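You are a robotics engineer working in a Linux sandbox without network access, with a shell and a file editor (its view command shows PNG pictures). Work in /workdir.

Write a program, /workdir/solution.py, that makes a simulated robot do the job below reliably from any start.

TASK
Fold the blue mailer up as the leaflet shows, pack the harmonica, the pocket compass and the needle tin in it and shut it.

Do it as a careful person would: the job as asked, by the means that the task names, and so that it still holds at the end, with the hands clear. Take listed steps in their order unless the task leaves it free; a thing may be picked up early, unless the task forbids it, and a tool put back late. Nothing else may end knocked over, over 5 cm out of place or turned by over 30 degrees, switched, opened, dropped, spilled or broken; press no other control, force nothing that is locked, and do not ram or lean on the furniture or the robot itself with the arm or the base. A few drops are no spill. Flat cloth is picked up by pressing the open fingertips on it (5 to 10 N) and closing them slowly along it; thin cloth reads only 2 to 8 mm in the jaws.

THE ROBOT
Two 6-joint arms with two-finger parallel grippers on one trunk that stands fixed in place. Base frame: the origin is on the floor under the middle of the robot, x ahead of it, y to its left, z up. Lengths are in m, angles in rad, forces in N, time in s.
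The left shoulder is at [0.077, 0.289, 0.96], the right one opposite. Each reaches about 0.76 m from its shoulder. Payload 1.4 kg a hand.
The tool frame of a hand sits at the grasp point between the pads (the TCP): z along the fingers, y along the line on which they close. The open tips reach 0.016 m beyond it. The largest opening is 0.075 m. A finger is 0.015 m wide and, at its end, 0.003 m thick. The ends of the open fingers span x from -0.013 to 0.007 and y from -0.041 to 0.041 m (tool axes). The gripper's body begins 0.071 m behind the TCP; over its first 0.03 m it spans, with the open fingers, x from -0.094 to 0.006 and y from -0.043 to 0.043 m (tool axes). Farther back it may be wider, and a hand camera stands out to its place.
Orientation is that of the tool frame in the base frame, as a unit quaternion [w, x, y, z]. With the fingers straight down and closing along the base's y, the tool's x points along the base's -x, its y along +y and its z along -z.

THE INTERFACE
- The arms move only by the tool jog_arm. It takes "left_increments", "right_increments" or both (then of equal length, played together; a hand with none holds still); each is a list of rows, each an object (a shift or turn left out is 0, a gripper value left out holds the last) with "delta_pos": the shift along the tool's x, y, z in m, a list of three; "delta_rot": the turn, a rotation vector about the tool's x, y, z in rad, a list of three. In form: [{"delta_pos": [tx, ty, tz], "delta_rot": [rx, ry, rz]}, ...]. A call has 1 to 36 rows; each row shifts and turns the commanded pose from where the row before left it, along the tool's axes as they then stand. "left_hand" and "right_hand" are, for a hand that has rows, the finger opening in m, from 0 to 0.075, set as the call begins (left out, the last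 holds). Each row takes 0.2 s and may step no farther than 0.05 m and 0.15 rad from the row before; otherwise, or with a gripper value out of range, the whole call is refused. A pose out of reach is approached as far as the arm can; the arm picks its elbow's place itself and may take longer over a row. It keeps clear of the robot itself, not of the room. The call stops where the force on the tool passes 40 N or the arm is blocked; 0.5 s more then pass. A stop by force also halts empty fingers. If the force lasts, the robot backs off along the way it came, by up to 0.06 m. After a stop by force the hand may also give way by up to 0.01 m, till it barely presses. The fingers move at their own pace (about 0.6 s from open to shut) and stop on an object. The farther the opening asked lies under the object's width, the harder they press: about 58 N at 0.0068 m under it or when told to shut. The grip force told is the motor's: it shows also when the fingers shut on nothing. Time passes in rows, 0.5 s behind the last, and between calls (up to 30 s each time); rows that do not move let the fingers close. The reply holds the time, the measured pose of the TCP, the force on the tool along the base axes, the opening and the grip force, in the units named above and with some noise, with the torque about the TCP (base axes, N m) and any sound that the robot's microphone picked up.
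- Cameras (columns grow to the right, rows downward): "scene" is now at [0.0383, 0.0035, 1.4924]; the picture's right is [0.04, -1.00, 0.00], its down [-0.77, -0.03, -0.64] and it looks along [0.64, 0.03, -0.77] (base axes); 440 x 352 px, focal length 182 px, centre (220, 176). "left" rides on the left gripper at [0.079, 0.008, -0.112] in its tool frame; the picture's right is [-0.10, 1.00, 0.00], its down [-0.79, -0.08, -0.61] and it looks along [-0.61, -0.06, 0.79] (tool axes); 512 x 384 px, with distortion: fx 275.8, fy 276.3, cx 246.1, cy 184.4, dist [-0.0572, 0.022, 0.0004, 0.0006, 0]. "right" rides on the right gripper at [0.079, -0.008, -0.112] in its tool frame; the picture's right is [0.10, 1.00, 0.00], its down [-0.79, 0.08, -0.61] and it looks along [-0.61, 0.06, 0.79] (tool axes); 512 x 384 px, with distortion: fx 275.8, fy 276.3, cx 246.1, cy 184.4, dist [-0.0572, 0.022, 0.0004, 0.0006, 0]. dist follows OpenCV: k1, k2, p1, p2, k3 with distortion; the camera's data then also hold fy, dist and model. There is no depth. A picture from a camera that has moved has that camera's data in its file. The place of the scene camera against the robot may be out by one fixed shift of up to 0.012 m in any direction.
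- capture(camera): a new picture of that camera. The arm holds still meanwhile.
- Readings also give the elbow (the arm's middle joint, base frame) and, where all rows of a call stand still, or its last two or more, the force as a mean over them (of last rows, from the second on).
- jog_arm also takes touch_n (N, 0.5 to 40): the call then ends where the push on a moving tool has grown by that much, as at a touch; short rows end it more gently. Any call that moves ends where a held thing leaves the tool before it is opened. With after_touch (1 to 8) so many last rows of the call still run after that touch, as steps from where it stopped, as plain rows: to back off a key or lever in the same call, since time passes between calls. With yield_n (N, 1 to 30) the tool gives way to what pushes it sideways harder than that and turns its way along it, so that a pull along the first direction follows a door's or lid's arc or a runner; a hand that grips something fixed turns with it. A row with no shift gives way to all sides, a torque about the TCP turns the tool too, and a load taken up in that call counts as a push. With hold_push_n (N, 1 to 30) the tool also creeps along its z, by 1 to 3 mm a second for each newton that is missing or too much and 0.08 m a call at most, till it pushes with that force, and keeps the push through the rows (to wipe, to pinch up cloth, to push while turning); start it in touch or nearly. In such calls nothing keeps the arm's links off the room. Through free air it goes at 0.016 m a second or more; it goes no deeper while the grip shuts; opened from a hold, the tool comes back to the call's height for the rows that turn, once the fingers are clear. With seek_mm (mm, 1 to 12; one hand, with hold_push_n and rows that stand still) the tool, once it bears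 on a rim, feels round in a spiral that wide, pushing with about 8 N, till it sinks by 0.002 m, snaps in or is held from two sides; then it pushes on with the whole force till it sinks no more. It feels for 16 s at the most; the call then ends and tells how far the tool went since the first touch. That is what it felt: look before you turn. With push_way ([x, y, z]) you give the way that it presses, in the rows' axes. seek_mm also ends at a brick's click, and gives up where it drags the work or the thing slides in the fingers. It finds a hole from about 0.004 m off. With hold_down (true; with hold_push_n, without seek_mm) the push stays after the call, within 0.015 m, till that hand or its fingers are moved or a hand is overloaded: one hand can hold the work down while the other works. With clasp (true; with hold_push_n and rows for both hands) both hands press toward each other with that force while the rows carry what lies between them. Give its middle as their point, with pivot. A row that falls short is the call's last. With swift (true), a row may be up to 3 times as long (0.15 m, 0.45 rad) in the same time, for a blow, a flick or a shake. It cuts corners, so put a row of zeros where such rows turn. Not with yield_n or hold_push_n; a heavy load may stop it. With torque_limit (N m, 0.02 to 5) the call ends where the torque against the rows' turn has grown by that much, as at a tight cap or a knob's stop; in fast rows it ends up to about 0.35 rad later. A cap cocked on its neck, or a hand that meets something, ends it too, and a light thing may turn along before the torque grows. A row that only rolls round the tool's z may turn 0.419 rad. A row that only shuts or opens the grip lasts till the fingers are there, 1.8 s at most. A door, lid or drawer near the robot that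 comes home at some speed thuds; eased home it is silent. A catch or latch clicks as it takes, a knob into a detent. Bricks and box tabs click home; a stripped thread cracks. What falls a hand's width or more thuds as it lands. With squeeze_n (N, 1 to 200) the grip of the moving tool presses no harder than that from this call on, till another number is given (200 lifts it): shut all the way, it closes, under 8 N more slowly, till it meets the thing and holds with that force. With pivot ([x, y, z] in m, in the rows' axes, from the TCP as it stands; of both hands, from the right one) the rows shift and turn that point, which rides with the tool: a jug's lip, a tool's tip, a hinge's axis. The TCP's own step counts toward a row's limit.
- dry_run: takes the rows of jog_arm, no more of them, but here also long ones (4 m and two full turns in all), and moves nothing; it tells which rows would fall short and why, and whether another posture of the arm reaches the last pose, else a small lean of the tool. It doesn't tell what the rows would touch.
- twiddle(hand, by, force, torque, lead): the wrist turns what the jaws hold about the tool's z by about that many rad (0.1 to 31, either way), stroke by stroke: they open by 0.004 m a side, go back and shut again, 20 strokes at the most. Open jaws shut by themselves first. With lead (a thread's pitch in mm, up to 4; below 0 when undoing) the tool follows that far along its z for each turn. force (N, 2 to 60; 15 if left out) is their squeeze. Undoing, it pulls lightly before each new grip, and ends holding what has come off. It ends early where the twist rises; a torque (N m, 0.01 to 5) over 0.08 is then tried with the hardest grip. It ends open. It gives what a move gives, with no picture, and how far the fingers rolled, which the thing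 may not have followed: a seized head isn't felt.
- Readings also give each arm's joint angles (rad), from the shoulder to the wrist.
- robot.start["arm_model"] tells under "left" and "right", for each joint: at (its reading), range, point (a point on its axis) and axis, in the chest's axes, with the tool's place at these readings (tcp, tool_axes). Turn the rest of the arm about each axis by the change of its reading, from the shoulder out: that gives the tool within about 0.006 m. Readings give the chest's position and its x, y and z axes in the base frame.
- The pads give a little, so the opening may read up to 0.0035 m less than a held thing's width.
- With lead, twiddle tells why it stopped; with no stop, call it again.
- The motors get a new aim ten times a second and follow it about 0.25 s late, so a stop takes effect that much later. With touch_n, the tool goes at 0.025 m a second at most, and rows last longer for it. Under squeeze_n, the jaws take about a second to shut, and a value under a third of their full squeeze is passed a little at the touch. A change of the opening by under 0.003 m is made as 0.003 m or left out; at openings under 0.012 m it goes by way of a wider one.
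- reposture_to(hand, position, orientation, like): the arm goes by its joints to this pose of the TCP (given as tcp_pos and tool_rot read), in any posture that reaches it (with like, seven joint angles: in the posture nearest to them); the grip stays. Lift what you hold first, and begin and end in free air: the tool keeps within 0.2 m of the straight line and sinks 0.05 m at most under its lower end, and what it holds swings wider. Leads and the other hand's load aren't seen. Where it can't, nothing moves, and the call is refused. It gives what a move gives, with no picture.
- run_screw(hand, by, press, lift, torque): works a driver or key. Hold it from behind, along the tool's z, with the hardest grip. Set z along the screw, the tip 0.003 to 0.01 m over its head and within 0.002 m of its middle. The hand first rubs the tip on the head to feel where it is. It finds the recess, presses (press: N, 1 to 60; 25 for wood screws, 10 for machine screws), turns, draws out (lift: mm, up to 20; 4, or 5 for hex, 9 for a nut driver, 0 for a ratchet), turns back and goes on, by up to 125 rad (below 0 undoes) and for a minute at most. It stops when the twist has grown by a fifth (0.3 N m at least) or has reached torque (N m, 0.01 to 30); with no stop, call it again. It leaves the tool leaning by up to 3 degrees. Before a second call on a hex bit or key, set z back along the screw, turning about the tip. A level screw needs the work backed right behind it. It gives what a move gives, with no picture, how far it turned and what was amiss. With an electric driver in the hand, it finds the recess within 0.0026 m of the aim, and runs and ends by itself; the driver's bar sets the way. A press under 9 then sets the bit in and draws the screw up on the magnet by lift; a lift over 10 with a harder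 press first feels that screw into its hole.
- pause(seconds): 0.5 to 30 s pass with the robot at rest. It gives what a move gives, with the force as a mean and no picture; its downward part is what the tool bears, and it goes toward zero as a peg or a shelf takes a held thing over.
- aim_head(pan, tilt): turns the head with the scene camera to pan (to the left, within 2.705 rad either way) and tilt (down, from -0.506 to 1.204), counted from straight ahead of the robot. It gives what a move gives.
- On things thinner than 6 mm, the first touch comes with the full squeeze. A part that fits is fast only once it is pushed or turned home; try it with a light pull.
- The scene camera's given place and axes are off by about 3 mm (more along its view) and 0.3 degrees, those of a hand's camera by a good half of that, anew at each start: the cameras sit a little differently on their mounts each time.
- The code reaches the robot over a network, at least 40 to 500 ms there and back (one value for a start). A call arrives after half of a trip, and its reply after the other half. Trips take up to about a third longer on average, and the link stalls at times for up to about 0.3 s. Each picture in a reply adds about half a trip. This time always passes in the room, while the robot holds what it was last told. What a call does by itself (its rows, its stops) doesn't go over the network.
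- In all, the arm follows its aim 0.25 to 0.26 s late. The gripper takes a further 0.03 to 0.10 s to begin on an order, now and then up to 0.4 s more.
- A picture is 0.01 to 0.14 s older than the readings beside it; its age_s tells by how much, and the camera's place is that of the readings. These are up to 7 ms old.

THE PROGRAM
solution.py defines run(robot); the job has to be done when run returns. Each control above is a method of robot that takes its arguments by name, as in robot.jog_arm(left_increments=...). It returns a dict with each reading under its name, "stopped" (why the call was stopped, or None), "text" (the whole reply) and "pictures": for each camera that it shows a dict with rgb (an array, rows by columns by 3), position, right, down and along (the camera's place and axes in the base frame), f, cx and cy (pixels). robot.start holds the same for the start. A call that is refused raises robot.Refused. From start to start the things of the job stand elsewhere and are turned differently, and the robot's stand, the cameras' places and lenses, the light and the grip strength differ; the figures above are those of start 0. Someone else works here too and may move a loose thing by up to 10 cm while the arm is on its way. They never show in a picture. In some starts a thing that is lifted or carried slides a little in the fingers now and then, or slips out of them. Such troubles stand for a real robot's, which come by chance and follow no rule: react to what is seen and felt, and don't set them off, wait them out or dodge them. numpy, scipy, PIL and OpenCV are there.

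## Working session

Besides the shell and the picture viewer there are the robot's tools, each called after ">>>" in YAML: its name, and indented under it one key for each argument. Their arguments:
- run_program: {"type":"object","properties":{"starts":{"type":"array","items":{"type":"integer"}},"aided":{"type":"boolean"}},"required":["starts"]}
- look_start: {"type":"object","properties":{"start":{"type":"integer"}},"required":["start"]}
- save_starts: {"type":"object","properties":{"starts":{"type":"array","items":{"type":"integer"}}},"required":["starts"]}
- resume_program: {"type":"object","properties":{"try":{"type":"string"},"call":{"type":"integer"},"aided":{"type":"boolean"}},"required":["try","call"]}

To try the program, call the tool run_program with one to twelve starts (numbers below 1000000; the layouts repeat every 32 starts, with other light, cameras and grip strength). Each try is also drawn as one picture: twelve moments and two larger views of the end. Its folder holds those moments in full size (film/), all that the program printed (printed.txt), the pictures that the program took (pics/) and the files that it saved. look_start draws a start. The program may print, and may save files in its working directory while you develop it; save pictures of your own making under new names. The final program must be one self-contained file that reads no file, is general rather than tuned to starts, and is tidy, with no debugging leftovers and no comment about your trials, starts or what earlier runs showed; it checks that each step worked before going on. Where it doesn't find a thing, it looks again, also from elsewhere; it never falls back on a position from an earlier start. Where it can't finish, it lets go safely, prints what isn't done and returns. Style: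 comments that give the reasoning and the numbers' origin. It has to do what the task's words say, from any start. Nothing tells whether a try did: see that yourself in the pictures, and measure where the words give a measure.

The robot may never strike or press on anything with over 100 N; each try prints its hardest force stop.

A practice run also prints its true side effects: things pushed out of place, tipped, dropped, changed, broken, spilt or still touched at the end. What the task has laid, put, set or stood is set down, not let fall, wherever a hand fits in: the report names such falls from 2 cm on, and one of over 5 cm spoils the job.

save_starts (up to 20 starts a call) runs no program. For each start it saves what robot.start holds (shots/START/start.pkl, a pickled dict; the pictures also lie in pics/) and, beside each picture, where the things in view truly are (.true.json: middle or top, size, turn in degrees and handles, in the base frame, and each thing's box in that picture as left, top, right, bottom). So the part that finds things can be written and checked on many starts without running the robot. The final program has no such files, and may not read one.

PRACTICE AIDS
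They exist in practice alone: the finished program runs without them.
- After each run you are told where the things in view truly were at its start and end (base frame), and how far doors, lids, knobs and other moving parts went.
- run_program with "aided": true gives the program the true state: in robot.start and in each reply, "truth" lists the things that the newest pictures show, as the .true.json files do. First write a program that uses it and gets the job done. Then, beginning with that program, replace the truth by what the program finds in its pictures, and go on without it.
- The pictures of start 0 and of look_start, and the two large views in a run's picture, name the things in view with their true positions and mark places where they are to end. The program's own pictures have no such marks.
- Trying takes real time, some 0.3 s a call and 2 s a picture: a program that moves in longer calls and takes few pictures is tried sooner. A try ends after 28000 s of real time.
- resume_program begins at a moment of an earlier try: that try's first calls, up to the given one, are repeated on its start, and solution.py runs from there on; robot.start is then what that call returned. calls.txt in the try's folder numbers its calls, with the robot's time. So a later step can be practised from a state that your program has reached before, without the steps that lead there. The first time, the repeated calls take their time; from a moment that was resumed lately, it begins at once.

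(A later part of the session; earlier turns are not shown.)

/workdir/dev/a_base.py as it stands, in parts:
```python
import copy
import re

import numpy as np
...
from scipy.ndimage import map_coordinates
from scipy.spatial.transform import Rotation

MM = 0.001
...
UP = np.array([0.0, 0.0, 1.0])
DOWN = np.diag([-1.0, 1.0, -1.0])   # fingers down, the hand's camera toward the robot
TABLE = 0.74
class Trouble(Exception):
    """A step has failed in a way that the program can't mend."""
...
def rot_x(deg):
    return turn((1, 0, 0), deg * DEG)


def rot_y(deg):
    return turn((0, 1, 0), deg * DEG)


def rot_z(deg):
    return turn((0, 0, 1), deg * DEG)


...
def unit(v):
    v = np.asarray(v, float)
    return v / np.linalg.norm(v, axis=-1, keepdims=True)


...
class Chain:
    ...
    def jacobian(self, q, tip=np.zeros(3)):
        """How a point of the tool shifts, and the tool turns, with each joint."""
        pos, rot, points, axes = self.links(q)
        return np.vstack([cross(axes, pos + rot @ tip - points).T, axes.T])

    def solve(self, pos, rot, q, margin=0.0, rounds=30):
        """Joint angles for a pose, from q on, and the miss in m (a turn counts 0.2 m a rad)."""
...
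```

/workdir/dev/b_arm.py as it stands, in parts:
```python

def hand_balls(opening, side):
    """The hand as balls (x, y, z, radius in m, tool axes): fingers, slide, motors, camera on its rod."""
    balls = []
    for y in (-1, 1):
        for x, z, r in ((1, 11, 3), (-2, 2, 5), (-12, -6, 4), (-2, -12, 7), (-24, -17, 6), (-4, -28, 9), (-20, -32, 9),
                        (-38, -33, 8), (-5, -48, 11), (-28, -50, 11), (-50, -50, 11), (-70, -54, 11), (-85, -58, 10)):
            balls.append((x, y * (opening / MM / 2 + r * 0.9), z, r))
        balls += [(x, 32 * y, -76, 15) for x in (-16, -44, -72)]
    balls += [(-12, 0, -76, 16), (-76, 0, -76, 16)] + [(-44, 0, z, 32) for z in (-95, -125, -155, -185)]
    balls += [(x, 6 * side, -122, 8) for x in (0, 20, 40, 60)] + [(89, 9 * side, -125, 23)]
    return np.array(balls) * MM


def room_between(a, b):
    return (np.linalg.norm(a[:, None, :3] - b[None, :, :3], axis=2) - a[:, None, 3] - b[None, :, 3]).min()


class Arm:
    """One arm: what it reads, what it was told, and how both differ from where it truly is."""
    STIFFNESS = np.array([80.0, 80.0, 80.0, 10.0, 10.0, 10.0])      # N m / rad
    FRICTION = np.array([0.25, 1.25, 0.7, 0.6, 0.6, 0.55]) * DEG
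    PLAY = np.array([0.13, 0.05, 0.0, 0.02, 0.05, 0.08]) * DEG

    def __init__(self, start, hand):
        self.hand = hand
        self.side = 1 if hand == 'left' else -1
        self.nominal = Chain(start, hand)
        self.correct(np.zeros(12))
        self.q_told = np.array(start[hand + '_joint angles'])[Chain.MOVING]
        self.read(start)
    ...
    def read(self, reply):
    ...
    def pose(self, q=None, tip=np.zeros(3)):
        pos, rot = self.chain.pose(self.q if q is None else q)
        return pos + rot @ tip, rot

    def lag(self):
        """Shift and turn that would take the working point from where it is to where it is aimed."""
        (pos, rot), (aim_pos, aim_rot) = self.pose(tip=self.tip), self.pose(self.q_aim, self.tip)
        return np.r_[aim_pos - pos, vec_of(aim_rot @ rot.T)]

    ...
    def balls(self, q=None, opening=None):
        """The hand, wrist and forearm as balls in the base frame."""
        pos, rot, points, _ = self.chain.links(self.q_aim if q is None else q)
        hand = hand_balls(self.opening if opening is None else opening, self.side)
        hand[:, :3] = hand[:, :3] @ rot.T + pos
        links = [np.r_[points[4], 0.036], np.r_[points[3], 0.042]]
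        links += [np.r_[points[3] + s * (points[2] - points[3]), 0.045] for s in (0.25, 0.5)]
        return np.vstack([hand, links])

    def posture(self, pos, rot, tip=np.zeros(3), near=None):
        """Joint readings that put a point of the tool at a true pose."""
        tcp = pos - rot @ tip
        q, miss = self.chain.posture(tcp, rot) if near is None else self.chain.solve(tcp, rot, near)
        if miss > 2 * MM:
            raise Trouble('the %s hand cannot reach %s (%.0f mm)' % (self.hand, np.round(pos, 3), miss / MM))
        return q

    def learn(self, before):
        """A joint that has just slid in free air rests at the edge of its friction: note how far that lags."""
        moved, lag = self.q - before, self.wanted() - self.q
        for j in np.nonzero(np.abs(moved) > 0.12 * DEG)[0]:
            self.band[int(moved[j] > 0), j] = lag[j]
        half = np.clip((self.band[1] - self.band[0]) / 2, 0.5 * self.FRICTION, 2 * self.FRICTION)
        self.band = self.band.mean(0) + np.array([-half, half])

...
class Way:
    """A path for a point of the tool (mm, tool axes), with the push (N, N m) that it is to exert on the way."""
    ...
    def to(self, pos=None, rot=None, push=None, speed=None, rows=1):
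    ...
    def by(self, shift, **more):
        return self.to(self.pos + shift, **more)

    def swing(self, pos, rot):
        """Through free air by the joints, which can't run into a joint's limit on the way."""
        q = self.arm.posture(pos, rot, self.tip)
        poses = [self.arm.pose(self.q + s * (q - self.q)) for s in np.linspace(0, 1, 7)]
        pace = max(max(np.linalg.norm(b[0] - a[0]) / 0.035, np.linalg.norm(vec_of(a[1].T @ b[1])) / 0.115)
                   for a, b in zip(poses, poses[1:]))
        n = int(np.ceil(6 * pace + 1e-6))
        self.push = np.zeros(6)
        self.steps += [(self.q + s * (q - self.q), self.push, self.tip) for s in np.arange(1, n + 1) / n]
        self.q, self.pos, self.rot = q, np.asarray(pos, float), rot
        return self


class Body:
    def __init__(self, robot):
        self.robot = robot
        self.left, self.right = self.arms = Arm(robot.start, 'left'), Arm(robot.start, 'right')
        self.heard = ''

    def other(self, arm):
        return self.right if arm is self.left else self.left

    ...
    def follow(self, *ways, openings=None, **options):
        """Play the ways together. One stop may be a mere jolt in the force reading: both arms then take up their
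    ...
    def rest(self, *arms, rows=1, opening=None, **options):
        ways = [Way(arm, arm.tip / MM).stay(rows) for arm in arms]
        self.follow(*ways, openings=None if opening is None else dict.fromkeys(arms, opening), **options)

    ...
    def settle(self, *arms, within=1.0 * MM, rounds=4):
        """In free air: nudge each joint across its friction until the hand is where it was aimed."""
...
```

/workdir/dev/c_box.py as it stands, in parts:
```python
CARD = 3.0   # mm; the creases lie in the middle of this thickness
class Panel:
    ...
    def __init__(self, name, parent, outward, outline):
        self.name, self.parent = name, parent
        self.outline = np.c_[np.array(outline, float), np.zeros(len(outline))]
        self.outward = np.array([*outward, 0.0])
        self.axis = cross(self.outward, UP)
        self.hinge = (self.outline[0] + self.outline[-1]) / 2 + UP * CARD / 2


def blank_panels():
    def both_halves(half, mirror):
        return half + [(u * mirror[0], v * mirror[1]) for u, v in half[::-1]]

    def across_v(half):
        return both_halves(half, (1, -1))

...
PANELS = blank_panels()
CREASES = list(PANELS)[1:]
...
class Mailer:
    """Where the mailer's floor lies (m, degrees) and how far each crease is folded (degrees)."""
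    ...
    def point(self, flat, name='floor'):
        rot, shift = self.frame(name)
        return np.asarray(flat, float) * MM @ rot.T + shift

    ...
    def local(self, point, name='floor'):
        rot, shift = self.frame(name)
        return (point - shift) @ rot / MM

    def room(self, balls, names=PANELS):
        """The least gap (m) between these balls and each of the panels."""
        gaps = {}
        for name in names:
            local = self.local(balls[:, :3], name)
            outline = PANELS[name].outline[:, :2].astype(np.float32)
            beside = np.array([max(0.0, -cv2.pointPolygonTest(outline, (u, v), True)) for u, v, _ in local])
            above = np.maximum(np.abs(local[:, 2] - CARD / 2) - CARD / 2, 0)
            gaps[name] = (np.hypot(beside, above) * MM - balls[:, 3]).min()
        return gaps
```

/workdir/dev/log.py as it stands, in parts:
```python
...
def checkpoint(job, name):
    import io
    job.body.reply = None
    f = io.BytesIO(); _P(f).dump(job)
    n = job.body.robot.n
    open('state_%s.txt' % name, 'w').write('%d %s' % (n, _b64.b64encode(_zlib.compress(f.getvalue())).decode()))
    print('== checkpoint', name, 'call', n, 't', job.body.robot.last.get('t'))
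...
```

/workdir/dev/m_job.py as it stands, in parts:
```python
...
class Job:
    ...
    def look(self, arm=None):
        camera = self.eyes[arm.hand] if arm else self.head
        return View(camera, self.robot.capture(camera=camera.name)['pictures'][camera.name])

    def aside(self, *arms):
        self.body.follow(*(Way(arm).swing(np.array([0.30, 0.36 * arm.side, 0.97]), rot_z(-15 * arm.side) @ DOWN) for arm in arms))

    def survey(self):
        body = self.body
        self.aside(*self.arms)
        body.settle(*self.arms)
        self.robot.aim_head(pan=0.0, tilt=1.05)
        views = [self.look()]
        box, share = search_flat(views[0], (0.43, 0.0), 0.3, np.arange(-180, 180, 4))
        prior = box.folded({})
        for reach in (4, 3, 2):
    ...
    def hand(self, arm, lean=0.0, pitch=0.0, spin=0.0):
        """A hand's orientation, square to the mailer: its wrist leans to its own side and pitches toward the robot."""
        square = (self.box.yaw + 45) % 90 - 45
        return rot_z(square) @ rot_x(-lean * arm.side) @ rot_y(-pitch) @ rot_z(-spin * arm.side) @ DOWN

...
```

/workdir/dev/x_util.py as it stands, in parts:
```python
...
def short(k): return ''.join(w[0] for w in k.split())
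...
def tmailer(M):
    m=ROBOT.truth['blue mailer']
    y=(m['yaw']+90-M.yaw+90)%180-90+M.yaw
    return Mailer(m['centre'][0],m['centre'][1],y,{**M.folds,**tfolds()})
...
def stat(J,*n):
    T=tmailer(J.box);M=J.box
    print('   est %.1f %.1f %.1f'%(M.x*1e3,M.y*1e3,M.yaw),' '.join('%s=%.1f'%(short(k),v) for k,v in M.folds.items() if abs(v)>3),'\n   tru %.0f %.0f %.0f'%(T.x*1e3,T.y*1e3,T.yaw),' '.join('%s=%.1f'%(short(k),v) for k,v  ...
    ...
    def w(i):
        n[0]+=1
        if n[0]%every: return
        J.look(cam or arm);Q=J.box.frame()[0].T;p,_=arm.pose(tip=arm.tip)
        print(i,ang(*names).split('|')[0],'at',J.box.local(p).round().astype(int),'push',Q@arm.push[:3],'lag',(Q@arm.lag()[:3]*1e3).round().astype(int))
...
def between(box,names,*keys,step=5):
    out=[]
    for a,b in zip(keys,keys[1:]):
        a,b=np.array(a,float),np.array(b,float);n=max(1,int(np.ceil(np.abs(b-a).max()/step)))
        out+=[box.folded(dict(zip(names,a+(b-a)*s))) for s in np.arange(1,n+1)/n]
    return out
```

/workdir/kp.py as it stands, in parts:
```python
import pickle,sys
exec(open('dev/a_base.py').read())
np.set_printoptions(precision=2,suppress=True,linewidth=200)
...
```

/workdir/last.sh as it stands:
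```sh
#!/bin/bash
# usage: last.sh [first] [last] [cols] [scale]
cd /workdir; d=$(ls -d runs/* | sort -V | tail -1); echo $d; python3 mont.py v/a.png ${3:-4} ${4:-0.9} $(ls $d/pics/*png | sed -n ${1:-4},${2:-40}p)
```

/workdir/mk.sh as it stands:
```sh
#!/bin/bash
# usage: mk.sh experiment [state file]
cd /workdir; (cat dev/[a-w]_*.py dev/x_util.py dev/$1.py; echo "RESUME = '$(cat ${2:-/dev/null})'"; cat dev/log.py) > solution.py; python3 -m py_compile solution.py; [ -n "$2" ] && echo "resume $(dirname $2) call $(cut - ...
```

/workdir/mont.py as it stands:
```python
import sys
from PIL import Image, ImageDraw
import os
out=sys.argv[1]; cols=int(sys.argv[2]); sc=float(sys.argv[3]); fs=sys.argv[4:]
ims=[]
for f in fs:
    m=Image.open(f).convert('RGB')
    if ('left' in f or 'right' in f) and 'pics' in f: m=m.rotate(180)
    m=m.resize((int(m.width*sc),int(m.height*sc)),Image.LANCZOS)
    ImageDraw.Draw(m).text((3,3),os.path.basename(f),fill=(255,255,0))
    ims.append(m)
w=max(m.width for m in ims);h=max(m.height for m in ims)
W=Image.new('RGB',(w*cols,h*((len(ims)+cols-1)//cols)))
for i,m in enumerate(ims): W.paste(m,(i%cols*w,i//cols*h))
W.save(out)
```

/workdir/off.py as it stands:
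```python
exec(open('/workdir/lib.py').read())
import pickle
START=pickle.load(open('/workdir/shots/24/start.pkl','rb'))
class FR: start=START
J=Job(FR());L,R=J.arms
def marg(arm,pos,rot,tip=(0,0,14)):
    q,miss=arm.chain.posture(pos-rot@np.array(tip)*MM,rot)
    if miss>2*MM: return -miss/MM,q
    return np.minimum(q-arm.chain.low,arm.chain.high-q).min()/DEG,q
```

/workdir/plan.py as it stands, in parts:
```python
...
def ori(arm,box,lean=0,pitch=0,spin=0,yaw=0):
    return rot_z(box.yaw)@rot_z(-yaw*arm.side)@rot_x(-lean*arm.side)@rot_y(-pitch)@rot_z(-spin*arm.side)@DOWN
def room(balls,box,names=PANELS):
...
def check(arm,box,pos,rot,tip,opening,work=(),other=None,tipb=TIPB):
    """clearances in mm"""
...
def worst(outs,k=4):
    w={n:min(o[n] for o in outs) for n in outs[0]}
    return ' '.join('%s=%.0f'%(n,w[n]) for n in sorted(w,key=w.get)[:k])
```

```bash
cd /workdir && cat > p4.py <<'E'
exec(open('/workdir/plan.py').read())
F={n:90 for n in CREASES if 'wall' in n or 'ear' in n};F['tuck flap']=17
box=Mailer(0.42,0,0,F)
tip=(-1,0,10)
print('compass')
for u in(-20,-16):
 for p in (15,18,22,25):
  print(u,p,worst([check(R,box,box.point((u,-30,w)),ori(R,box,0,p),tip,56,('floor',)) for w in range(13,90,8)],5))
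print('harmonica')
for u in(22,26):
 for tilt in (10,15,20):
  for lean in (10,25):
   rot=rot_y(-tilt)@rot_x(lean)@rot_z(90)@DOWN
   print(u,tilt,lean,worst([check(R,box,box.point((u,0,w)),rot,tip,35,('floor',)) for w in range(15,90,8)],5))
print('paddle in C')
W={**F,'left lid wing':85,'right lid wing':85}
for y0 in(-0.04,0,0.04):
  C_=Mailer(0.42,y0,90,W)
  for lean in(60,70,80,85):
    for p in(0,15,30):
      b=C_
      print(y0,lean,p,[int(marg(R,b.point((u,0,w)),J.hand(R,lean,p) if 0 else rot_x(lean)@rot_y(-p)@DOWN)[0]) for u,w in((45,222),(10,200),(0,165),(-35,110),(-50,75))],end=' | ')
    print()
E
python3 p4.py
```

```text
compass
-20 15 tf=-9 l=-4 rlw=2 riw=2 rwt=3
-20 18 tf=-3 l=1 riw=2 rwt=3 rlw=5
-20 22 fw=2 riw=2 tf=2 rwt=3 rfe=6
-20 25 fw=-1 riw=1 rwt=3 rfe=6 tf=6
-16 15 tf=-13 l=-8 rlw=0 riw=2 rwt=3
-16 18 tf=-7 l=-3 riw=2 rlw=2 rwt=3
-16 22 tf=-2 riw=2 rwt=3 l=4 fw=5
-16 25 riw=1 fw=2 tf=2 rwt=3 rfe=6
harmonica
22 10 10 tf=-22 l=-3 bw=0 llw=7 rlw=17
22 10 25 tf=-22 l=-4 bw=-0 rlw=12 f=21
22 15 10 tf=-5 l=4 bw=4 lwt=13 liw=14
22 15 25 tf=-6 l=3 bw=3 fw=16 f=19
22 20 10 l=5 bw=5 tf=7 lwt=10 liw=10
22 20 25 l=5 bw=5 tf=7 fw=8 f=16
26 10 10 tf=-26 l=-7 bw=-4 llw=4 rlw=13
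26 10 25 tf=-26 l=-8 bw=-4 rlw=8 f=21
26 15 10 tf=-9 l=-0 bw=-0 llw=10 lwt=13
26 15 25 tf=-10 l=-1 bw=-1 rlw=15 fw=18
26 20 10 l=1 bw=1 tf=3 lwt=10 liw=10
26 20 25 l=1 bw=1 tf=3 fw=11 f=16
paddle in C
-0.04 60 0 [33, 31, 30, 29, 28] | -0.04 60 15 [45, 41, 40, 36, 35] | -0.04 60 30 [48, 43, 39, 35, 34] | 
-0.04 70 0 [25, 22, 21, 19, 18] | -0.04 70 15 [38, 33, 32, 28, 26] | -0.04 70 30 [42, 38, 35, 27, 21] | 
-0.04 80 0 [18, 14, 13, 10, 8] | -0.04 80 15 [33, 28, 26, 21, 19] | -0.04 80 30 [31, 26, 17, 5, 0] | 
-0.04 85 0 [15, 11, 10, 6, 4] | -0.04 85 15 [30, 25, 19, 11, 7] | -0.04 85 30 [20, 14, 5, -25, -49] | 
0 60 0 [36, 33, 33, 31, 30] | 0 60 15 [49, 45, 44, 41, 39] | 0 60 30 [53, 47, 43, 37, 36] | 
0 70 0 [28, 25, 24, 21, 20] | 0 70 15 [43, 38, 37, 33, 31] | 0 70 30 [46, 41, 38, 25, 18] | 
0 80 0 [22, 18, 17, 13, 12] | 0 80 15 [38, 34, 32, 24, 19] | 0 80 30 [32, 26, 17, 5, -5] | 
0 85 0 [20, 16, 15, 10, 9] | 0 85 15 [30, 25, 18, 9, 4] | 0 85 30 [22, 15, 7, -23, -50] | 
0.04 60 0 [39, 36, 35, 33, 32] | 0.04 60 15 [53, 49, 48, 45, 43] | 0.04 60 30 [52, 51, 47, 41, 36] | 
0.04 70 0 [31, 28, 28, 25, 23] | 0.04 70 15 [47, 43, 42, 38, 36] | 0.04 70 30 [45, 45, 39, 25, 18] | 
0.04 80 0 [26, 23, 21, 18, 16] | 0.04 80 15 [40, 38, 32, 22, 17] | 0.04 80 30 [34, 27, 19, 6, 0] | 
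0.04 85 0 [25, 21, 20, 15, 14] | 0.04 85 15 [32, 26, 19, 9, 4] | 0.04 85 30 [24, 17, 9, -14, -43] | 
```

```bash
cd /workdir && cat > dev/e17.py <<'E'
def pick(J,arm,name,width,rot):
    B=J.body;t=ROBOT.truth[name];p=np.array([*t['centre'][:2],TABLE+0.010]);tip=(-1,0,10)
    B.follow(Way(arm,tip).swing(p+0.08*UP,rot).to(p+0.025*UP,speed=0.015),openings={arm:min(0.075,width*MM+0.025)})
    B.settle(arm,within=1.5*MM);B.follow(Way(arm,tip).to(p,speed=0.006));B.settle(arm,within=1.5*MM,rounds=2)
    B.rest(arm,rows=5,opening=0,squeeze_n=25);print(name,'gap',arm.gap*1e3,arm.grip)
    B.follow(Way(arm,tip).by(0.13*UP,speed=0.015))
def place(J,arm,u,v,rot,width,w=14):
    B=J.body;box=J.box;tip=(-1,0,10)
    B.follow(Way(arm,tip).swing(box.point((u-25,v,125)),rot).to(box.point((u,v,80)),speed=0.012))
    B.settle(arm,within=1.5*MM);B.follow(Way(arm,tip).to(box.point((u,v,w+8)),speed=0.008));B.settle(arm,within=1.5*MM,rounds=2)
    B.follow(Way(arm,tip).to(box.point((u,v,w)),speed=0.004));print('gap',arm.gap*1e3)
    B.rest(arm,rows=3,opening=arm.gap+0.010)
    B.follow(Way(arm,tip).to(box.point((u-3,v,45)),speed=0.008).to(box.point((u-25,v,125)),speed=0.012))
def where(J):
    for n in('harmonica','pocket compass','needle tin'):
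        t=ROBOT.truth[n];print(n,J.box.local(np.array(t['centre'])),t['yaw']-J.box.yaw,t['tilt'])
def main(J):
    L,R=J.arms;B=J.body
    B.follow(Way(R,(2,0,15)).by(-R.lag()[:3],push=np.zeros(3),rows=3))
    B.rest(R,rows=2,opening=0.03);w=Way(R);B.follow(w.by(-0.1*w.rot[:,2]))
    J.aside(L,R);J.look(None);J.box=tmailer(J.box);stat(J);where(J)
    Z=rot_z(J.box.yaw)
    pick(J,R,'harmonica',27,rot_z(14)@rot_y(-12)@DOWN)
    place(J,R,23,0,Z@rot_y(-19)@rot_x(12)@rot_z(90)@DOWN,27,17);J.look(R);where(J)
    pick(J,R,'pocket compass',48,rot_z(-29)@rot_y(-22)@DOWN)
    place(J,R,-18,-26,Z@rot_y(-22)@DOWN,48);J.look(R);where(J)
    J.aside(R)
    pick(J,L,'needle tin',36,rot_z(5)@rot_y(-22)@DOWN)
    place(J,L,-18,30,Z@rot_y(-22)@DOWN,36);J.look(L);J.aside(L);J.look(None);where(J);stat(J)
    J.box=tmailer(J.box)
    checkpoint(J,'packed')
E
./mk.sh e17 runs/050_start24/state_two.txt
```

```text
resume runs/050_start24 call 615
```

>>> resume_program:
  try: "runs/050_start24"
  call: 615
  aided: true

```text
start 24: the program ran to its end; ended at 1002 s after 76 calls; force stops 0; side effects: none; picture: runs/051_start24/film.png
truly, at the start (base frame, m): blue mailer middle [0.516, 0.025, 0.741], turned 5.0 degrees; harmonica middle [0.409, -0.269, 0.748], turned -166.0 degrees; blue mailer inside top [0.515, 0.029, 0.743], turned 5.0 degrees; pocket compass middle [0.431, -0.373, 0.748], turned -74.0 degrees; needle tin middle [0.592, 0.411, 0.748], turned -175.0 degrees; blue mailer left front ear middle [0.416, -0.067, 0.741], turned to -0.0 degrees (shut 90.0, open 0.0); blue mailer left inner wall middle [0.328, 0.007, 0.741], turned to -0.0 degrees (shut 90.0, open 0.0); blue mailer left wall top middle [0.362, 0.01, 0.741], turned to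 -0.0 degrees (shut 90.0, open 0.0); blue mailer left outer wall middle [0.396, 0.013, 0.741], turned to -0.0 degrees (shut 90.0, open 0.0); blue mailer front wall middle [0.524, -0.058, 0.741], turned to 0.0 degrees (shut 90.0, open 0.0); blue mailer left back ear middle [0.401, 0.096, 0.741], turned to 0.0 degrees (shut 90.0, open 0.0); blue mailer left lid wing middle [0.401, 0.179, 0.741], turned to 0.0 degrees (shut 90.0, open 0.0); blue mailer back wall middle [0.508, 0.107, 0.741], turned to -0.0 degrees (shut 90.0, open 0.0); blue mailer lid middle [0.5, 0.188, 0.741], turned to -0.0 degrees (shut 90.0, open 0.0); blue mailer right front ear middle [0.63, -0.047, 0.741], turned to -0.0 degrees (shut 90.0, open 0.0); blue mailer tuck flap middle [0.493, 0.266, 0.741], turned to -0.0 degrees (shut 90.0, open 0.0)
truly, at the end (base frame, m): blue mailer middle [0.328, 0.127, 0.741], turned -100.0 degrees; harmonica middle [0.448, -0.004, 0.748], turned -87.0 degrees; blue mailer inside top [0.332, 0.126, 0.743], turned -100.0 degrees; pocket compass middle [0.411, -0.021, 0.748], turned -47.0 degrees; needle tin middle [0.414, 0.025, 0.757], turned 180.0 degrees; blue mailer tuck flap middle [0.321, 0.128, 0.903], turned to 63.4 degrees (shut 90.0, open 0.0); blue mailer left inner wall middle [0.342, 0.207, 0.774], turned to 94.1 degrees (shut 90.0, open 0.0); blue mailer lid middle [0.364, 0.121, 0.852], turned to 19.6 degrees (shut 90.0, open 0.0); blue mailer front wall middle [0.277, 0.136, 0.773], turned to 89.5 degrees (shut 90.0, open 0.0); copper shield can middle [0.405, -0.57, 0.773], turned -90.0 degrees; blue mailer back wall middle [0.379, 0.118, 0.773], turned to 89.1 degrees (shut 90.0, open 0.0); blue mailer right wall top middle [0.313, 0.043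, 0.805], turned to 87.8 degrees (shut 90.0, open 0.0); blue mailer right lid wing middle [0.345, 0.022, 0.851], turned to 1.4 degrees (shut 90.0, open 0.0); blue mailer right inner wall middle [0.313, 0.047, 0.774], turned to 91.6 degrees (shut 90.0, open 0.0); silvered amplifier tube middle [0.527, -0.582, 0.79], turned -90.0 degrees; blue mailer right outer wall middle [0.312, 0.04, 0.773], turned to 89.6 degrees (shut 90.0, open 0.0)
truly, parts that move: blue mailer left front ear turns from 90 (shut) to 0 (open) degrees: -0 at the start, -0 to 90 on the way, 89.5 at the end; blue mailer left inner wall turns from 90 (shut) to 0 (open) degrees: -0 at the start, -0 to 110.3 on the way, 94.1 at the end; blue mailer left wall top turns from 90 (shut) to 0 (open) degrees: -0 at the start, -0 to 99.7 on the way, 85.2 at the end; blue mailer left outer wall turns from 90 (shut) to 0 (open) degrees: -0 at the start, -1 to 90.4 on the way, 89.6 at the end; blue mailer front wall turns from 90 (shut) to 0 (open) degrees: 0 at the start, 0 to 89.5 on the way, 89.5 at the end; blue mailer left back ear turns from 90 (shut) to 0 (open) degrees: 0 at the start, 0 to 90 on the way, 89.4 at the end; blue mailer left lid wing turns from 90 (shut) to 0 (open) degrees: 0 at the start, -1.4 to 0 on the way, -1.2 at the end; blue mailer back wall turns from 90 (shut) to 0 (open) degrees: -0 at the start, -0 to 90.6 on the way, 89.1 at the end
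   est 424.0 1.0 -1.0 fw=88.9 bw=88.8 tf=16.8 lfe=89.4 lbe=89.4 low=89.6 lwt=80.9 liw=98.4 rfe=89.4 rbe=89.4 row=89.6 rwt=81.4 riw=97.9 
   tru 424 1 -1 fw=88.9 bw=88.8 tf=16.8 lfe=89.4 lbe=89.4 low=89.6 lwt=80.9 liw=98.4 rfe=89.4 rbe=89.4 row=89.6 rwt=81.4 riw=97.9
harmonica [ -10.3 -270.2    8. ] -165.0 0
pocket compass [  13.5 -373.8    8. ] -73.0 0
needle tin [160.8 412.9   8. ] -174.0 0
harmonica gap 26.4 23.0
gap 26.4
harmonica [26.   0.5  8. ] -90.0 0
pocket compass [  13.5 -373.8    8. ] -73.0 0
needle tin [160.8 412.9   8. ] -174.0 0
pocket compass gap 47.0 23.8
gap 47.0
harmonica [26.   0.5  8. ] -90.0 0
pocket compass [-12.6 -22.2   8. ] -46.0 0
needle tin [160.8 412.9   8. ] -174.0 0
needle tin gap 35.2 19.5
gap 35.2
harmonica [24.1 -4.6  8. ] -86.0 0
pocket compass [-12.6 -22.2   8. ] -46.0 0
needle tin [-10.4  23.8  17. ] 181.0 24
   est 424.0 1.0 -1.0 fw=88.9 bw=88.8 tf=16.8 lfe=89.4 lbe=89.4 low=89.6 lwt=80.9 liw=98.4 rfe=89.4 rbe=89.4 row=89.6 rwt=81.4 riw=97.9 
   tru 328 127 -10 fw=89.5 bw=89.1 l=19.6 tf=63.4 lfe=89.5 lbe=89.4 low=89.6 lwt=85.2 liw=94.1 llw=-1.2 rfe=89.4 rbe=89.4 row=89.6 rwt=87.8 riw=91.6 rlw=1.4
== checkpoint packed call 691 t None
```

View /workdir/runs/051_start24/film.png

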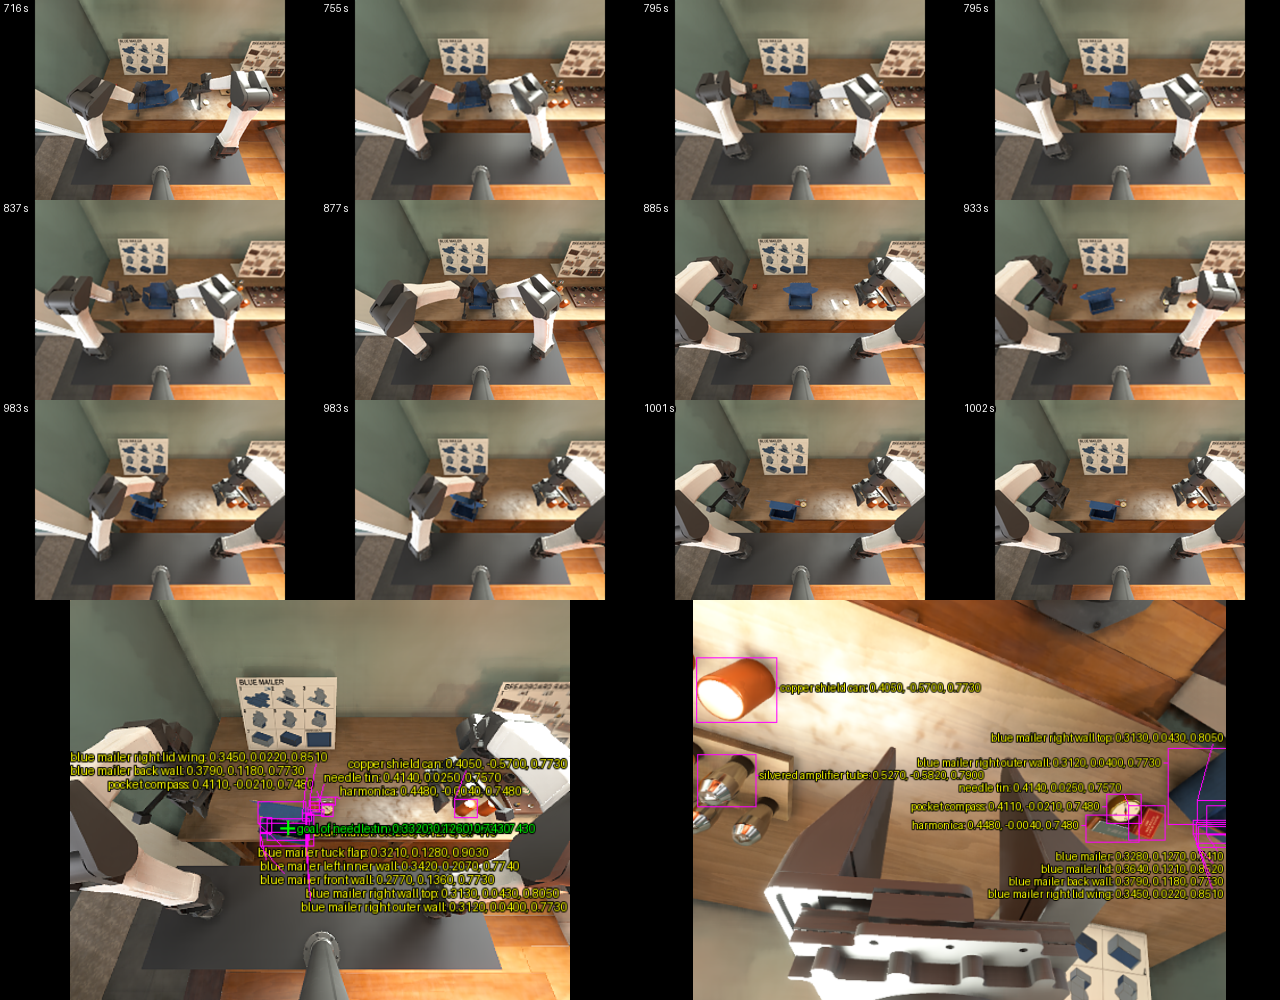

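```bash
cd /workdir && tail -25 runs/051_start24/log.txt; ./last.sh 1 10 3 0.9
```

```text
664 957.2 r L[0 0 0] 30.4 R[0 0 0] 57.0 place:1239<main:1252
666 960.9 r L[1 0 0] 30.4 R[2 0 0] 57.0 aside:781<main:1253
667 964.4 l L[0 0 0] 61.6 R[ 2 -1  0] 57.0 pick:1229<main:1254
668 965.4 l L[0 0 1] 61.6 R[1 0 0] 57.0 rest:363<settle:379<pick:1230
669 966.5 l L[-2 -1  1] 61.6 R[2 0 0] 57.0 rest:363<settle:396<pick:1230
670 967.7 l L[-2 -1  0] 61.6 R[2 0 0] 57.0 rest:363<settle:396<pick:1230
671 969.4 l L[1 0 0] 61.6 R[1 0 0] 57.0 pick:1230<main:1254
672 970.3 l L[1 0 0] 61.6 R[1 0 0] 57.0 rest:363<settle:379<pick:1230
673 971.5 l L[2 0 0] 61.6 R[ 1 -1  0] 57.0 rest:363<settle:396<pick:1230
674 972.6 l L[ 0  0 -1] 61.6 R[2 0 1] 57.0 rest:363<settle:396<pick:1230
675 974.4 l L[0 0 0] 35.2 R[1 1 0] 57.0 rest:363<pick:1231<main:1254
676 976.9 l L[ 1  1 -1] 35.2 R[1 0 1] 57.0 pick:1232<main:1254
677 981.6 l L[-1  0  1] 35.2 R[2 0 1] 57.0 place:1235<main:1255
678 982.6 l L[-1  1  0] 35.2 R[ 1 -1  1] 57.0 rest:363<settle:379<place:1236
679 983.7 l L[ 1  0 -1] 35.2 R[2 0 0] 57.0 rest:363<settle:396<place:1236
680 984.9 l L[ 2 -1  0] 35.2 R[1 0 0] 57.0 rest:363<settle:396<place:1236
681 986.0 l L[ 2 -2  0] 35.2 R[ 2 -1  0] 57.0 rest:363<settle:396<place:1236
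682 988.5 l L[ 0  1 13] 35.2 R[1 0 1] 57.0 place:1236<main:1255
683 989.4 l L[ 0  1 13] 35.2 R[1 0 1] 57.0 rest:363<settle:379<place:1236
684 990.5 l L[ 0  0 19] 35.2 R[1 0 0] 57.0 rest:363<settle:396<place:1236
685 991.7 l L[-1  1 27] 35.2 R[0 0 0] 57.0 rest:363<settle:396<place:1236
686 993.0 l L[ 0  1 24] 35.2 R[ 1 -1  1] 57.0 place:1237<main:1255
687 994.6 l L[ 1 -1 22] 45.2 R[ 0 -1  1] 57.0 rest:363<place:1238<main:1255
688 997.5 l L[ 0  0 -1] 45.2 R[1 0 1] 57.0 place:1239<main:1255
690 1001.2 l L[1 0 0] 45.2 R[1 0 0] 57.0 aside:781<main:1255
runs/051_start24
```

View /workdir/v/a.png

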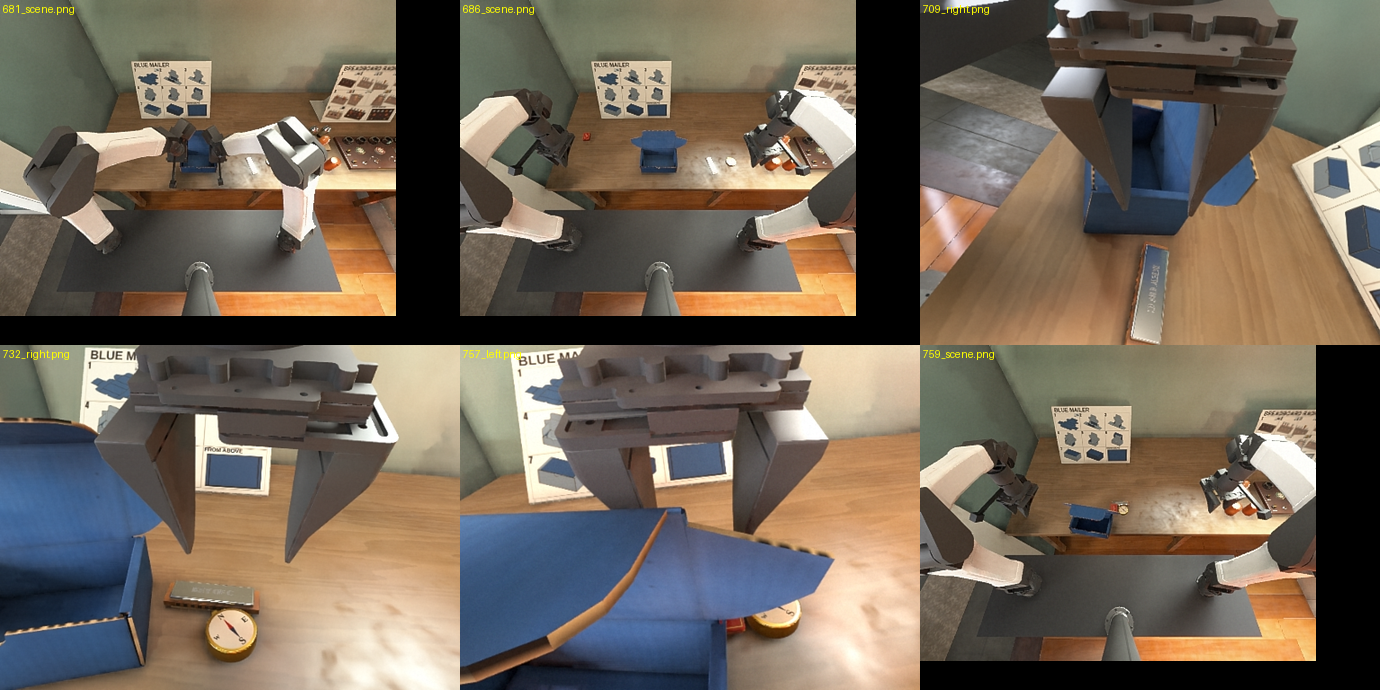

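```bash
cd /workdir && cat > p5.py <<'E'
exec(open('/workdir/plan.py').read())
F={n:90 for n in CREASES if 'wall' in n or 'ear' in n};F['tuck flap']=17
box=Mailer(0.424,0.001,-1,F)
tip=np.array((-1,0,10))*MM
q0=R.posture(np.array([0.409,-0.269,0.88]),rot_z(14)@rot_y(-12)@DOWN,tip)
q1=R.posture(box.point((-2,0,125)),rot_z(-1)@rot_y(-19)@rot_x(12)@rot_z(90)@DOWN,tip)
for s in np.linspace(0,1,11):
    b=R.balls(q0+s*(q1-q0),0.027);r=room(b,box);print(round(s,1),worst([{short(k):v.min() for k,v in r.items()}]))
E
python3 p5.py; head -30 runs/051_start24/log.txt | tail -18
```

```text
0.0 rlw=119 tf=144 l=153 row=178
0.1 rlw=96 tf=116 l=126 row=158
0.2 rlw=76 tf=87 l=98 row=138
0.3 rlw=57 tf=58 l=71 row=117
0.4 tf=27 rlw=42 l=51 row=97
0.5 tf=0 rlw=25 l=40 rwt=77
0.6 tf=0 rlw=12 l=26 rwt=62
0.7 tf=-10 l=10 rlw=11 rwt=55
0.8 tf=-6 l=16 rlw=19 rwt=57
0.9 tf=6 l=23 rlw=44 fw=67
1.0 tf=19 l=33 fw=61 llw=65
629 899.6 r L[ 0  0 -1] 30.4 R[0 0 0] 26.4 pick:1232<main:1249
630 903.8 r L[-1  0  0] 30.4 R[-3 -3  6] 26.4 place:1235<main:1250
631 904.7 r L[0 0 0] 30.4 R[-3 -3  6] 26.4 rest:363<settle:379<place:1236
632 905.9 r L[ 1  0 -1] 30.4 R[-1 -1  5] 26.4 rest:363<settle:396<place:1236
633 907.1 r L[0 0 0] 30.4 R[1 1 3] 26.4 rest:363<settle:396<place:1236
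634 908.2 r L[ 0  1 -1] 30.4 R[ 0 -1  4] 26.4 rest:363<settle:396<place:1236
635 909.4 r L[0 0 0] 30.4 R[ 1 -2  1] 26.4 rest:363<settle:396<place:1236
636 911.5 r L[0 0 0] 30.4 R[ 0 -2  5] 26.4 place:1236<main:1250
637 912.5 r L[ 0  0 -1] 30.4 R[-1 -1  5] 26.4 rest:363<settle:379<place:1236
638 913.6 r L[-1  0 -1] 30.4 R[ 0  0 -2] 26.4 rest:363<settle:396<place:1236
639 914.7 r L[0 0 0] 30.4 R[ 1  1 -1] 26.4 rest:363<settle:396<place:1236
640 916.2 r L[ 0  1 -1] 30.4 R[-1 -2  7] 26.4 place:1237<main:1250
641 917.8 r L[0 1 1] 30.4 R[-1 -2  6] 36.2 rest:363<place:1238<main:1250
642 920.7 r L[ 0  0 -1] 30.4 R[0 0 0] 36.4 place:1239<main:1250
644 926.2 r L[ 0 -1  0] 30.4 R[0 0 0] 73.4 pick:1229<main:1251
645 927.1 r L[ 0  1 -1] 30.4 R[ 0 -1  1] 73.4 rest:363<settle:379<pick:1230
646 928.3 r L[0 0 1] 30.4 R[-1  0  0] 73.4 rest:363<settle:396<pick:1230
647 929.4 r L[0 0 0] 30.4 R[0 0 0] 73.4 rest:363<settle:396<pick:1230
```

```bash
cd /workdir && python3 - <<'E'
import re
s=open('dev/a_base.py').read()
s=s.replace("from scipy.spatial.transform import Rotation","from scipy.spatial import cKDTree\nfrom scipy.spatial.transform import Rotation")
open('dev/a_base.py','w').write(s)

s=open('dev/b_arm.py').read()
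a=s.index("    def swing(self, pos, rot):");b=s.index("class Body")
s=s[:a]+'''    def swing(self, pos, rot):
        return self.through([self.arm.posture(pos, rot, self.tip)])

    def through(self, postures):
        """Through free air by the joints, which can't run into a joint's limit on the way."""
        self.push = np.zeros(6)
        self.steps += [(q, self.push, self.tip) for q in self.arm.between([self.q, *postures])]
        self.q = postures[-1]
        self.pos, self.rot = self.arm.pose(self.q, self.tip)
        return self


'''+s[b:]
s=s.replace('''    def learn(self, before):''','''    def between(self, postures):
        """Postures from one to the next, a row apart (well under a row's 0.05 m and 0.15 rad)."""
        path = []
        for a, b in zip(postures, postures[1:]):
            speeds = np.array([self.chain.jacobian(a + s * (b - a)) @ (b - a) for s in (0, 0.5, 1)])
            rows = max(np.linalg.norm(speeds[:, :3], axis=1).max() / 0.03, np.linalg.norm(speeds[:, 3:], axis=1).max() / 0.11)
            path += list(np.linspace(a, b, int(rows) + 2)[1:])
        return path

    def learn(self, before):''')
s=s.replace('''        hand = hand_balls(self.opening if opening is None else opening, self.side)
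''','''        hand = np.vstack([hand_balls(self.opening if opening is None else opening, self.side), self.load])
''')
s=s.replace('''    PLAY = np.array''','''    load = np.zeros((0, 4))   # what the hand carries, as balls\n    PLAY = np.array''')
s=s.replace("def hand_balls(","@functools.lru_cache(64)\ndef hand_balls(")
open('dev/b_arm.py','w').write(s)
s=open('dev/a_base.py').read()
s=s.replace("import copy\n","import copy\nimport functools\n")
open('dev/a_base.py','w').write(s)

s=open('dev/c_box.py').read()
s=s.replace('''        self.hinge = (self.outline[0] + self.outline[-1]) / 2 + UP * CARD / 2
''','''        self.hinge = (self.outline[0] + self.outline[-1]) / 2 + UP * CARD / 2
        corners = self.outline[:, :2].astype(np.float32)
        grid = np.mgrid[-120:280:6, -222:222:6].reshape(2, -1).T.astype(float)
        grid = grid[((grid > corners.min(0)) & (grid < corners.max(0))).all(1)]
        points = [p for p in grid if cv2.pointPolygonTest(corners, tuple(p), False) > 0]
        for a, b in zip(corners, np.roll(corners, 1, axis=0)):
            points += list(np.linspace(a, b, int(np.linalg.norm(b - a) / 5) + 2))
        self.cloud = np.c_[points, np.full(len(points), CARD / 2)]
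''')
a=s.index("    def room(self, balls")
s=s[:a]+'''    def cloud(self):
        return np.vstack([self.point(panel.cloud, name) for name, panel in PANELS.items()])
'''
open('dev/c_box.py','w').write(s)

s=open('dev/m_job.py').read()
a=s.index("    def aside(self");b=s.index("    def survey")
s=s[:a]+'''    def travel(self, arm, pos, rot, tip=(0, 0, 0), opening=None):
        """Take a hand through free air to a pose. Where the direct way passes close by something, try detours
        that back out from the start and come in to the goal from above, from the side or from the robot."""
        tree = cKDTree(self.box.cloud() if self.box else np.zeros((1, 3)))
        other, way = self.body.other(arm).balls(), Way(arm, tip)
        goal = arm.posture(pos, rot, way.tip)
        widest = max(arm.gap, opening or 0)

        def judge(postures):
            balls = np.array([arm.balls(q, widest) for q in [way.q] + arm.between([way.q, *postures])])
            gaps = np.minimum(tree.query(balls[..., :3], distance_upper_bound=0.08)[0], balls[..., 2] - TABLE + 0.008) - balls[..., 3]
            gaps = np.minimum(gaps.min(1), [room_between(b, other) - 0.008 for b in balls])
            # 30 mm are wanted, as the hand trails its aim; near the ends, only as much as can be won there.
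            rows = np.arange(len(gaps))
            wanted = np.minimum(0.03, np.minimum(gaps[0] + 0.008 * rows, gaps[-1] + 0.008 * rows[::-1]))
            return (wanted - gaps).max() + 1e-4 * len(gaps), (gaps - np.minimum(0.004, wanted - 0.004)).min(), postures

        def detour(q, random):
            at, axes = arm.pose(q)
            shift = unit(random.random(4) ** 2 @ [-axes[:, 2], UP, (0, arm.side, 0), (-1, 0, 0)]) * random.uniform(0.03, 0.15)
            return arm.chain.solve(at + shift, axes, q, 0.05, rounds=6)[0]

        best, random = judge([goal]), np.random.default_rng(0)
        for attempt in range(80):
            if best[0] < 0.007 + 2e-4 * attempt:
                break
            vias = [detour(q, random) for q in (way.q, goal) if random.random() < 0.8]
            best = min(best, judge(vias + [goal]), key=lambda judged: judged[0])
        if best[0] > 0.015: print('   travel', arm.hand, attempt, best[:2])
        if best[1] < 0:
            raise Trouble('the %s hand finds no free way' % arm.hand)
        self.body.follow(way.through(best[2]), openings=None if opening is None else {arm: opening})

    def aside(self, *arms):
        for arm in arms:
            self.travel(arm, np.array([0.30, 0.36 * arm.side, 0.97]), rot_z(-15 * arm.side) @ DOWN)

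'''+s[b:]
open('dev/m_job.py','w').write(s)

s=open('dev/e17.py').read()
s=s.replace("B.follow(Way(arm,tip).swing(p+0.08*UP,rot).to(p+0.025*UP,speed=0.015),openings={arm:min(0.075,width*MM+0.025)})","J.travel(arm,p+0.06*UP,rot,tip,min(0.075,width*MM+0.025));B.follow(Way(arm,tip).to(p+0.025*UP,speed=0.015))")
s=s.replace("B.follow(Way(arm,tip).swing(box.point((u-25,v,125)),rot).to(box.point((u,v,80)),speed=0.012))","J.travel(arm,box.point((u-25,v,125)),rot,tip);B.follow(Way(arm,tip).to(box.point((u,v,80)),speed=0.012))")
open('dev/e17.py','w').write(s)
E
./mk.sh e17 runs/050_start24/state_two.txt
```

```text
resume runs/050_start24 call 615
```

>>> resume_program:
  try: "runs/050_start24"
  call: 615
  aided: true

```text
start 24: the program ran to its end; ended at 1019 s after 80 calls; force stops 0; side effects: none; picture: runs/052_start24/film.png
truly, at the start (base frame, m): blue mailer middle [0.516, 0.025, 0.741], turned 5.0 degrees; harmonica middle [0.409, -0.269, 0.748], turned -166.0 degrees; blue mailer inside top [0.515, 0.029, 0.743], turned 5.0 degrees; pocket compass middle [0.431, -0.373, 0.748], turned -74.0 degrees; needle tin middle [0.592, 0.411, 0.748], turned -175.0 degrees; blue mailer left front ear middle [0.416, -0.067, 0.741], turned to -0.0 degrees (shut 90.0, open 0.0); blue mailer left inner wall middle [0.328, 0.007, 0.741], turned to -0.0 degrees (shut 90.0, open 0.0); blue mailer left wall top middle [0.362, 0.01, 0.741], turned to -0.0 degrees (shut 90.0, open 0.0); blue mailer left outer wall middle [0.396, 0.013, 0.741], turned to -0.0 degrees (shut 90.0, open 0.0); blue mailer front wall middle [0.524, -0.058, 0.741], turned to 0.0 degrees (shut 90.0, open 0.0); blue mailer left back ear middle [0.401, 0.096, 0.741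], turned to 0.0 degrees (shut 90.0, open 0.0); blue mailer left lid wing middle [0.401, 0.179, 0.741], turned to 0.0 degrees (shut 90.0, open 0.0); blue mailer back wall middle [0.508, 0.107, 0.741], turned to -0.0 degrees (shut 90.0, open 0.0); blue mailer lid middle [0.5, 0.188, 0.741], turned to -0.0 degrees (shut 90.0, open 0.0); blue mailer right front ear middle [0.63, -0.047, 0.741], turned to -0.0 degrees (shut 90.0, open 0.0); blue mailer tuck flap middle [0.493, 0.266, 0.741], turned to -0.0 degrees (shut 90.0, open 0.0)
truly, at the end (base frame, m): blue mailer middle [0.424, 0.001, 0.741], turned -91.0 degrees; harmonica middle [0.45, 0.004, 0.751], turned -91.0 degrees; blue mailer inside top [0.428, 0.001, 0.743], turned -91.0 degrees; pocket compass middle [0.407, -0.024, 0.751], turned -47.0 degrees; needle tin middle [0.402, 0.033, 0.751], turned 180.0 degrees; copper shield can middle [0.405, -0.57, 0.773], turned -90.0 degrees; blue mailer right lid wing middle [0.477, -0.099, 0.854], turned to -0.0 degrees (shut 90.0, open 0.0); blue mailer left lid wing middle [0.48, 0.101, 0.854], turned to -0.2 degrees (shut 90.0, open 0.0); blue mailer right wall top middle [0.423, -0.084, 0.805], turned to 81.4 degrees (shut 90.0, open 0.0); blue mailer left wall top middle [0.425, 0.086, 0.805], turned to 80.9 degrees (shut 90.0, open 0.0); blue mailer right outer wall middle [0.423, -0.087, 0.773], turned to 89.6 degrees (shut 90.0, open 0.0); blue mailer left outer wall middle [0.425, 0.09, 0.773], turned to 89.6 degrees (shut 90.0, open 0.0); blue mailer right inner wall middle [0.423, -0.08, 0.775], turned to 97.8 degrees (shut 90.0, open 0.0); blue mailer left inner wall middle [0.425, 0.083, 0.775], turned to 98.4 degrees (shut 90.0, open 0.0); silvered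 amplifier tube middle [0.527, -0.582, 0.79], turned -90.0 degrees; blue mailer left back ear middle [0.454, 0.086, 0.772], turned to 89.4 degrees (shut 90.0, open 0.0)
truly, parts that move: blue mailer left front ear turns from 90 (shut) to 0 (open) degrees: -0 at the start, -0 to 89.5 on the way, 89.5 at the end; blue mailer left inner wall turns from 90 (shut) to 0 (open) degrees: -0 at the start, -0 to 98.5 on the way, 98.4 at the end; blue mailer left wall top turns from 90 (shut) to 0 (open) degrees: -0 at the start, -0 to 80.9 on the way, 80.9 at the end; blue mailer left outer wall turns from 90 (shut) to 0 (open) degrees: -0 at the start, -0 to 89.6 on the way, 89.6 at the end; blue mailer front wall turns from 90 (shut) to 0 (open) degrees: 0 at the start, 0 to 89.4 on the way, 89.4 at the end; blue mailer left back ear turns from 90 (shut) to 0 (open) degrees: 0 at the start, 0 to 89.4 on the way, 89.4 at the end; blue mailer left lid wing turns from 90 (shut) to 0 (open) degrees: 0 at the start, -0.2 to 0 on the way, -0.2 at the end; blue mailer back wall turns from 90 (shut) to 0 (open) degrees: -0 at the start, -0 to 89.1 on the way, 89.1 at the end
   est 424.0 1.0 -1.0 fw=88.9 bw=88.8 tf=16.7 lfe=89.4 lbe=89.4 low=89.6 lwt=80.9 liw=98.4 rfe=89.4 rbe=89.8 row=89.6 rwt=81.4 riw=97.9 
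   tru 424 1 -1 fw=88.9 bw=88.8 tf=16.7 lfe=89.4 lbe=89.4 low=89.6 lwt=80.9 liw=98.4 rfe=89.4 rbe=89.8 row=89.6 rwt=81.4 riw=97.9
harmonica [ -10.3 -270.2    8. ] -165.0 0
pocket compass [  13.5 -373.8    8. ] -73.0 0
needle tin [160.8 412.9   8. ] -174.0 0
harmonica gap 26.599999999999998 23.0
gap 26.599999999999998
harmonica [24.9  3.4 11. ] -90.0 0
pocket compass [  13.5 -373.8    8. ] -73.0 0
needle tin [160.8 412.9   8. ] -174.0 0
pocket compass gap 46.800000000000004 24.4
gap 46.800000000000004
harmonica [25.9  3.5 11. ] -90.0 0
pocket compass [-16.6 -25.3  11. ] -46.0 0
needle tin [160.8 412.9   8. ] -174.0 0
needle tin gap 35.4 19.8
gap 35.2
harmonica [25.9  3.5 11. ] -90.0 0
pocket compass [-16.6 -25.3  11. ] -46.0 0
needle tin [-22.6  31.6  11. ] 181.0 0
   est 424.0 1.0 -1.0 fw=88.9 bw=88.8 tf=16.7 lfe=89.4 lbe=89.4 low=89.6 lwt=80.9 liw=98.4 rfe=89.4 rbe=89.8 row=89.6 rwt=81.4 riw=97.9 
   tru 424 1 -1 fw=89.4 bw=89.1 l=-1.4 tf=15.5 lfe=89.5 lbe=89.4 low=89.6 lwt=80.9 liw=98.4 rfe=89.4 rbe=89.8 row=89.6 rwt=81.4 riw=97.8
== checkpoint packed call 695 t None
```

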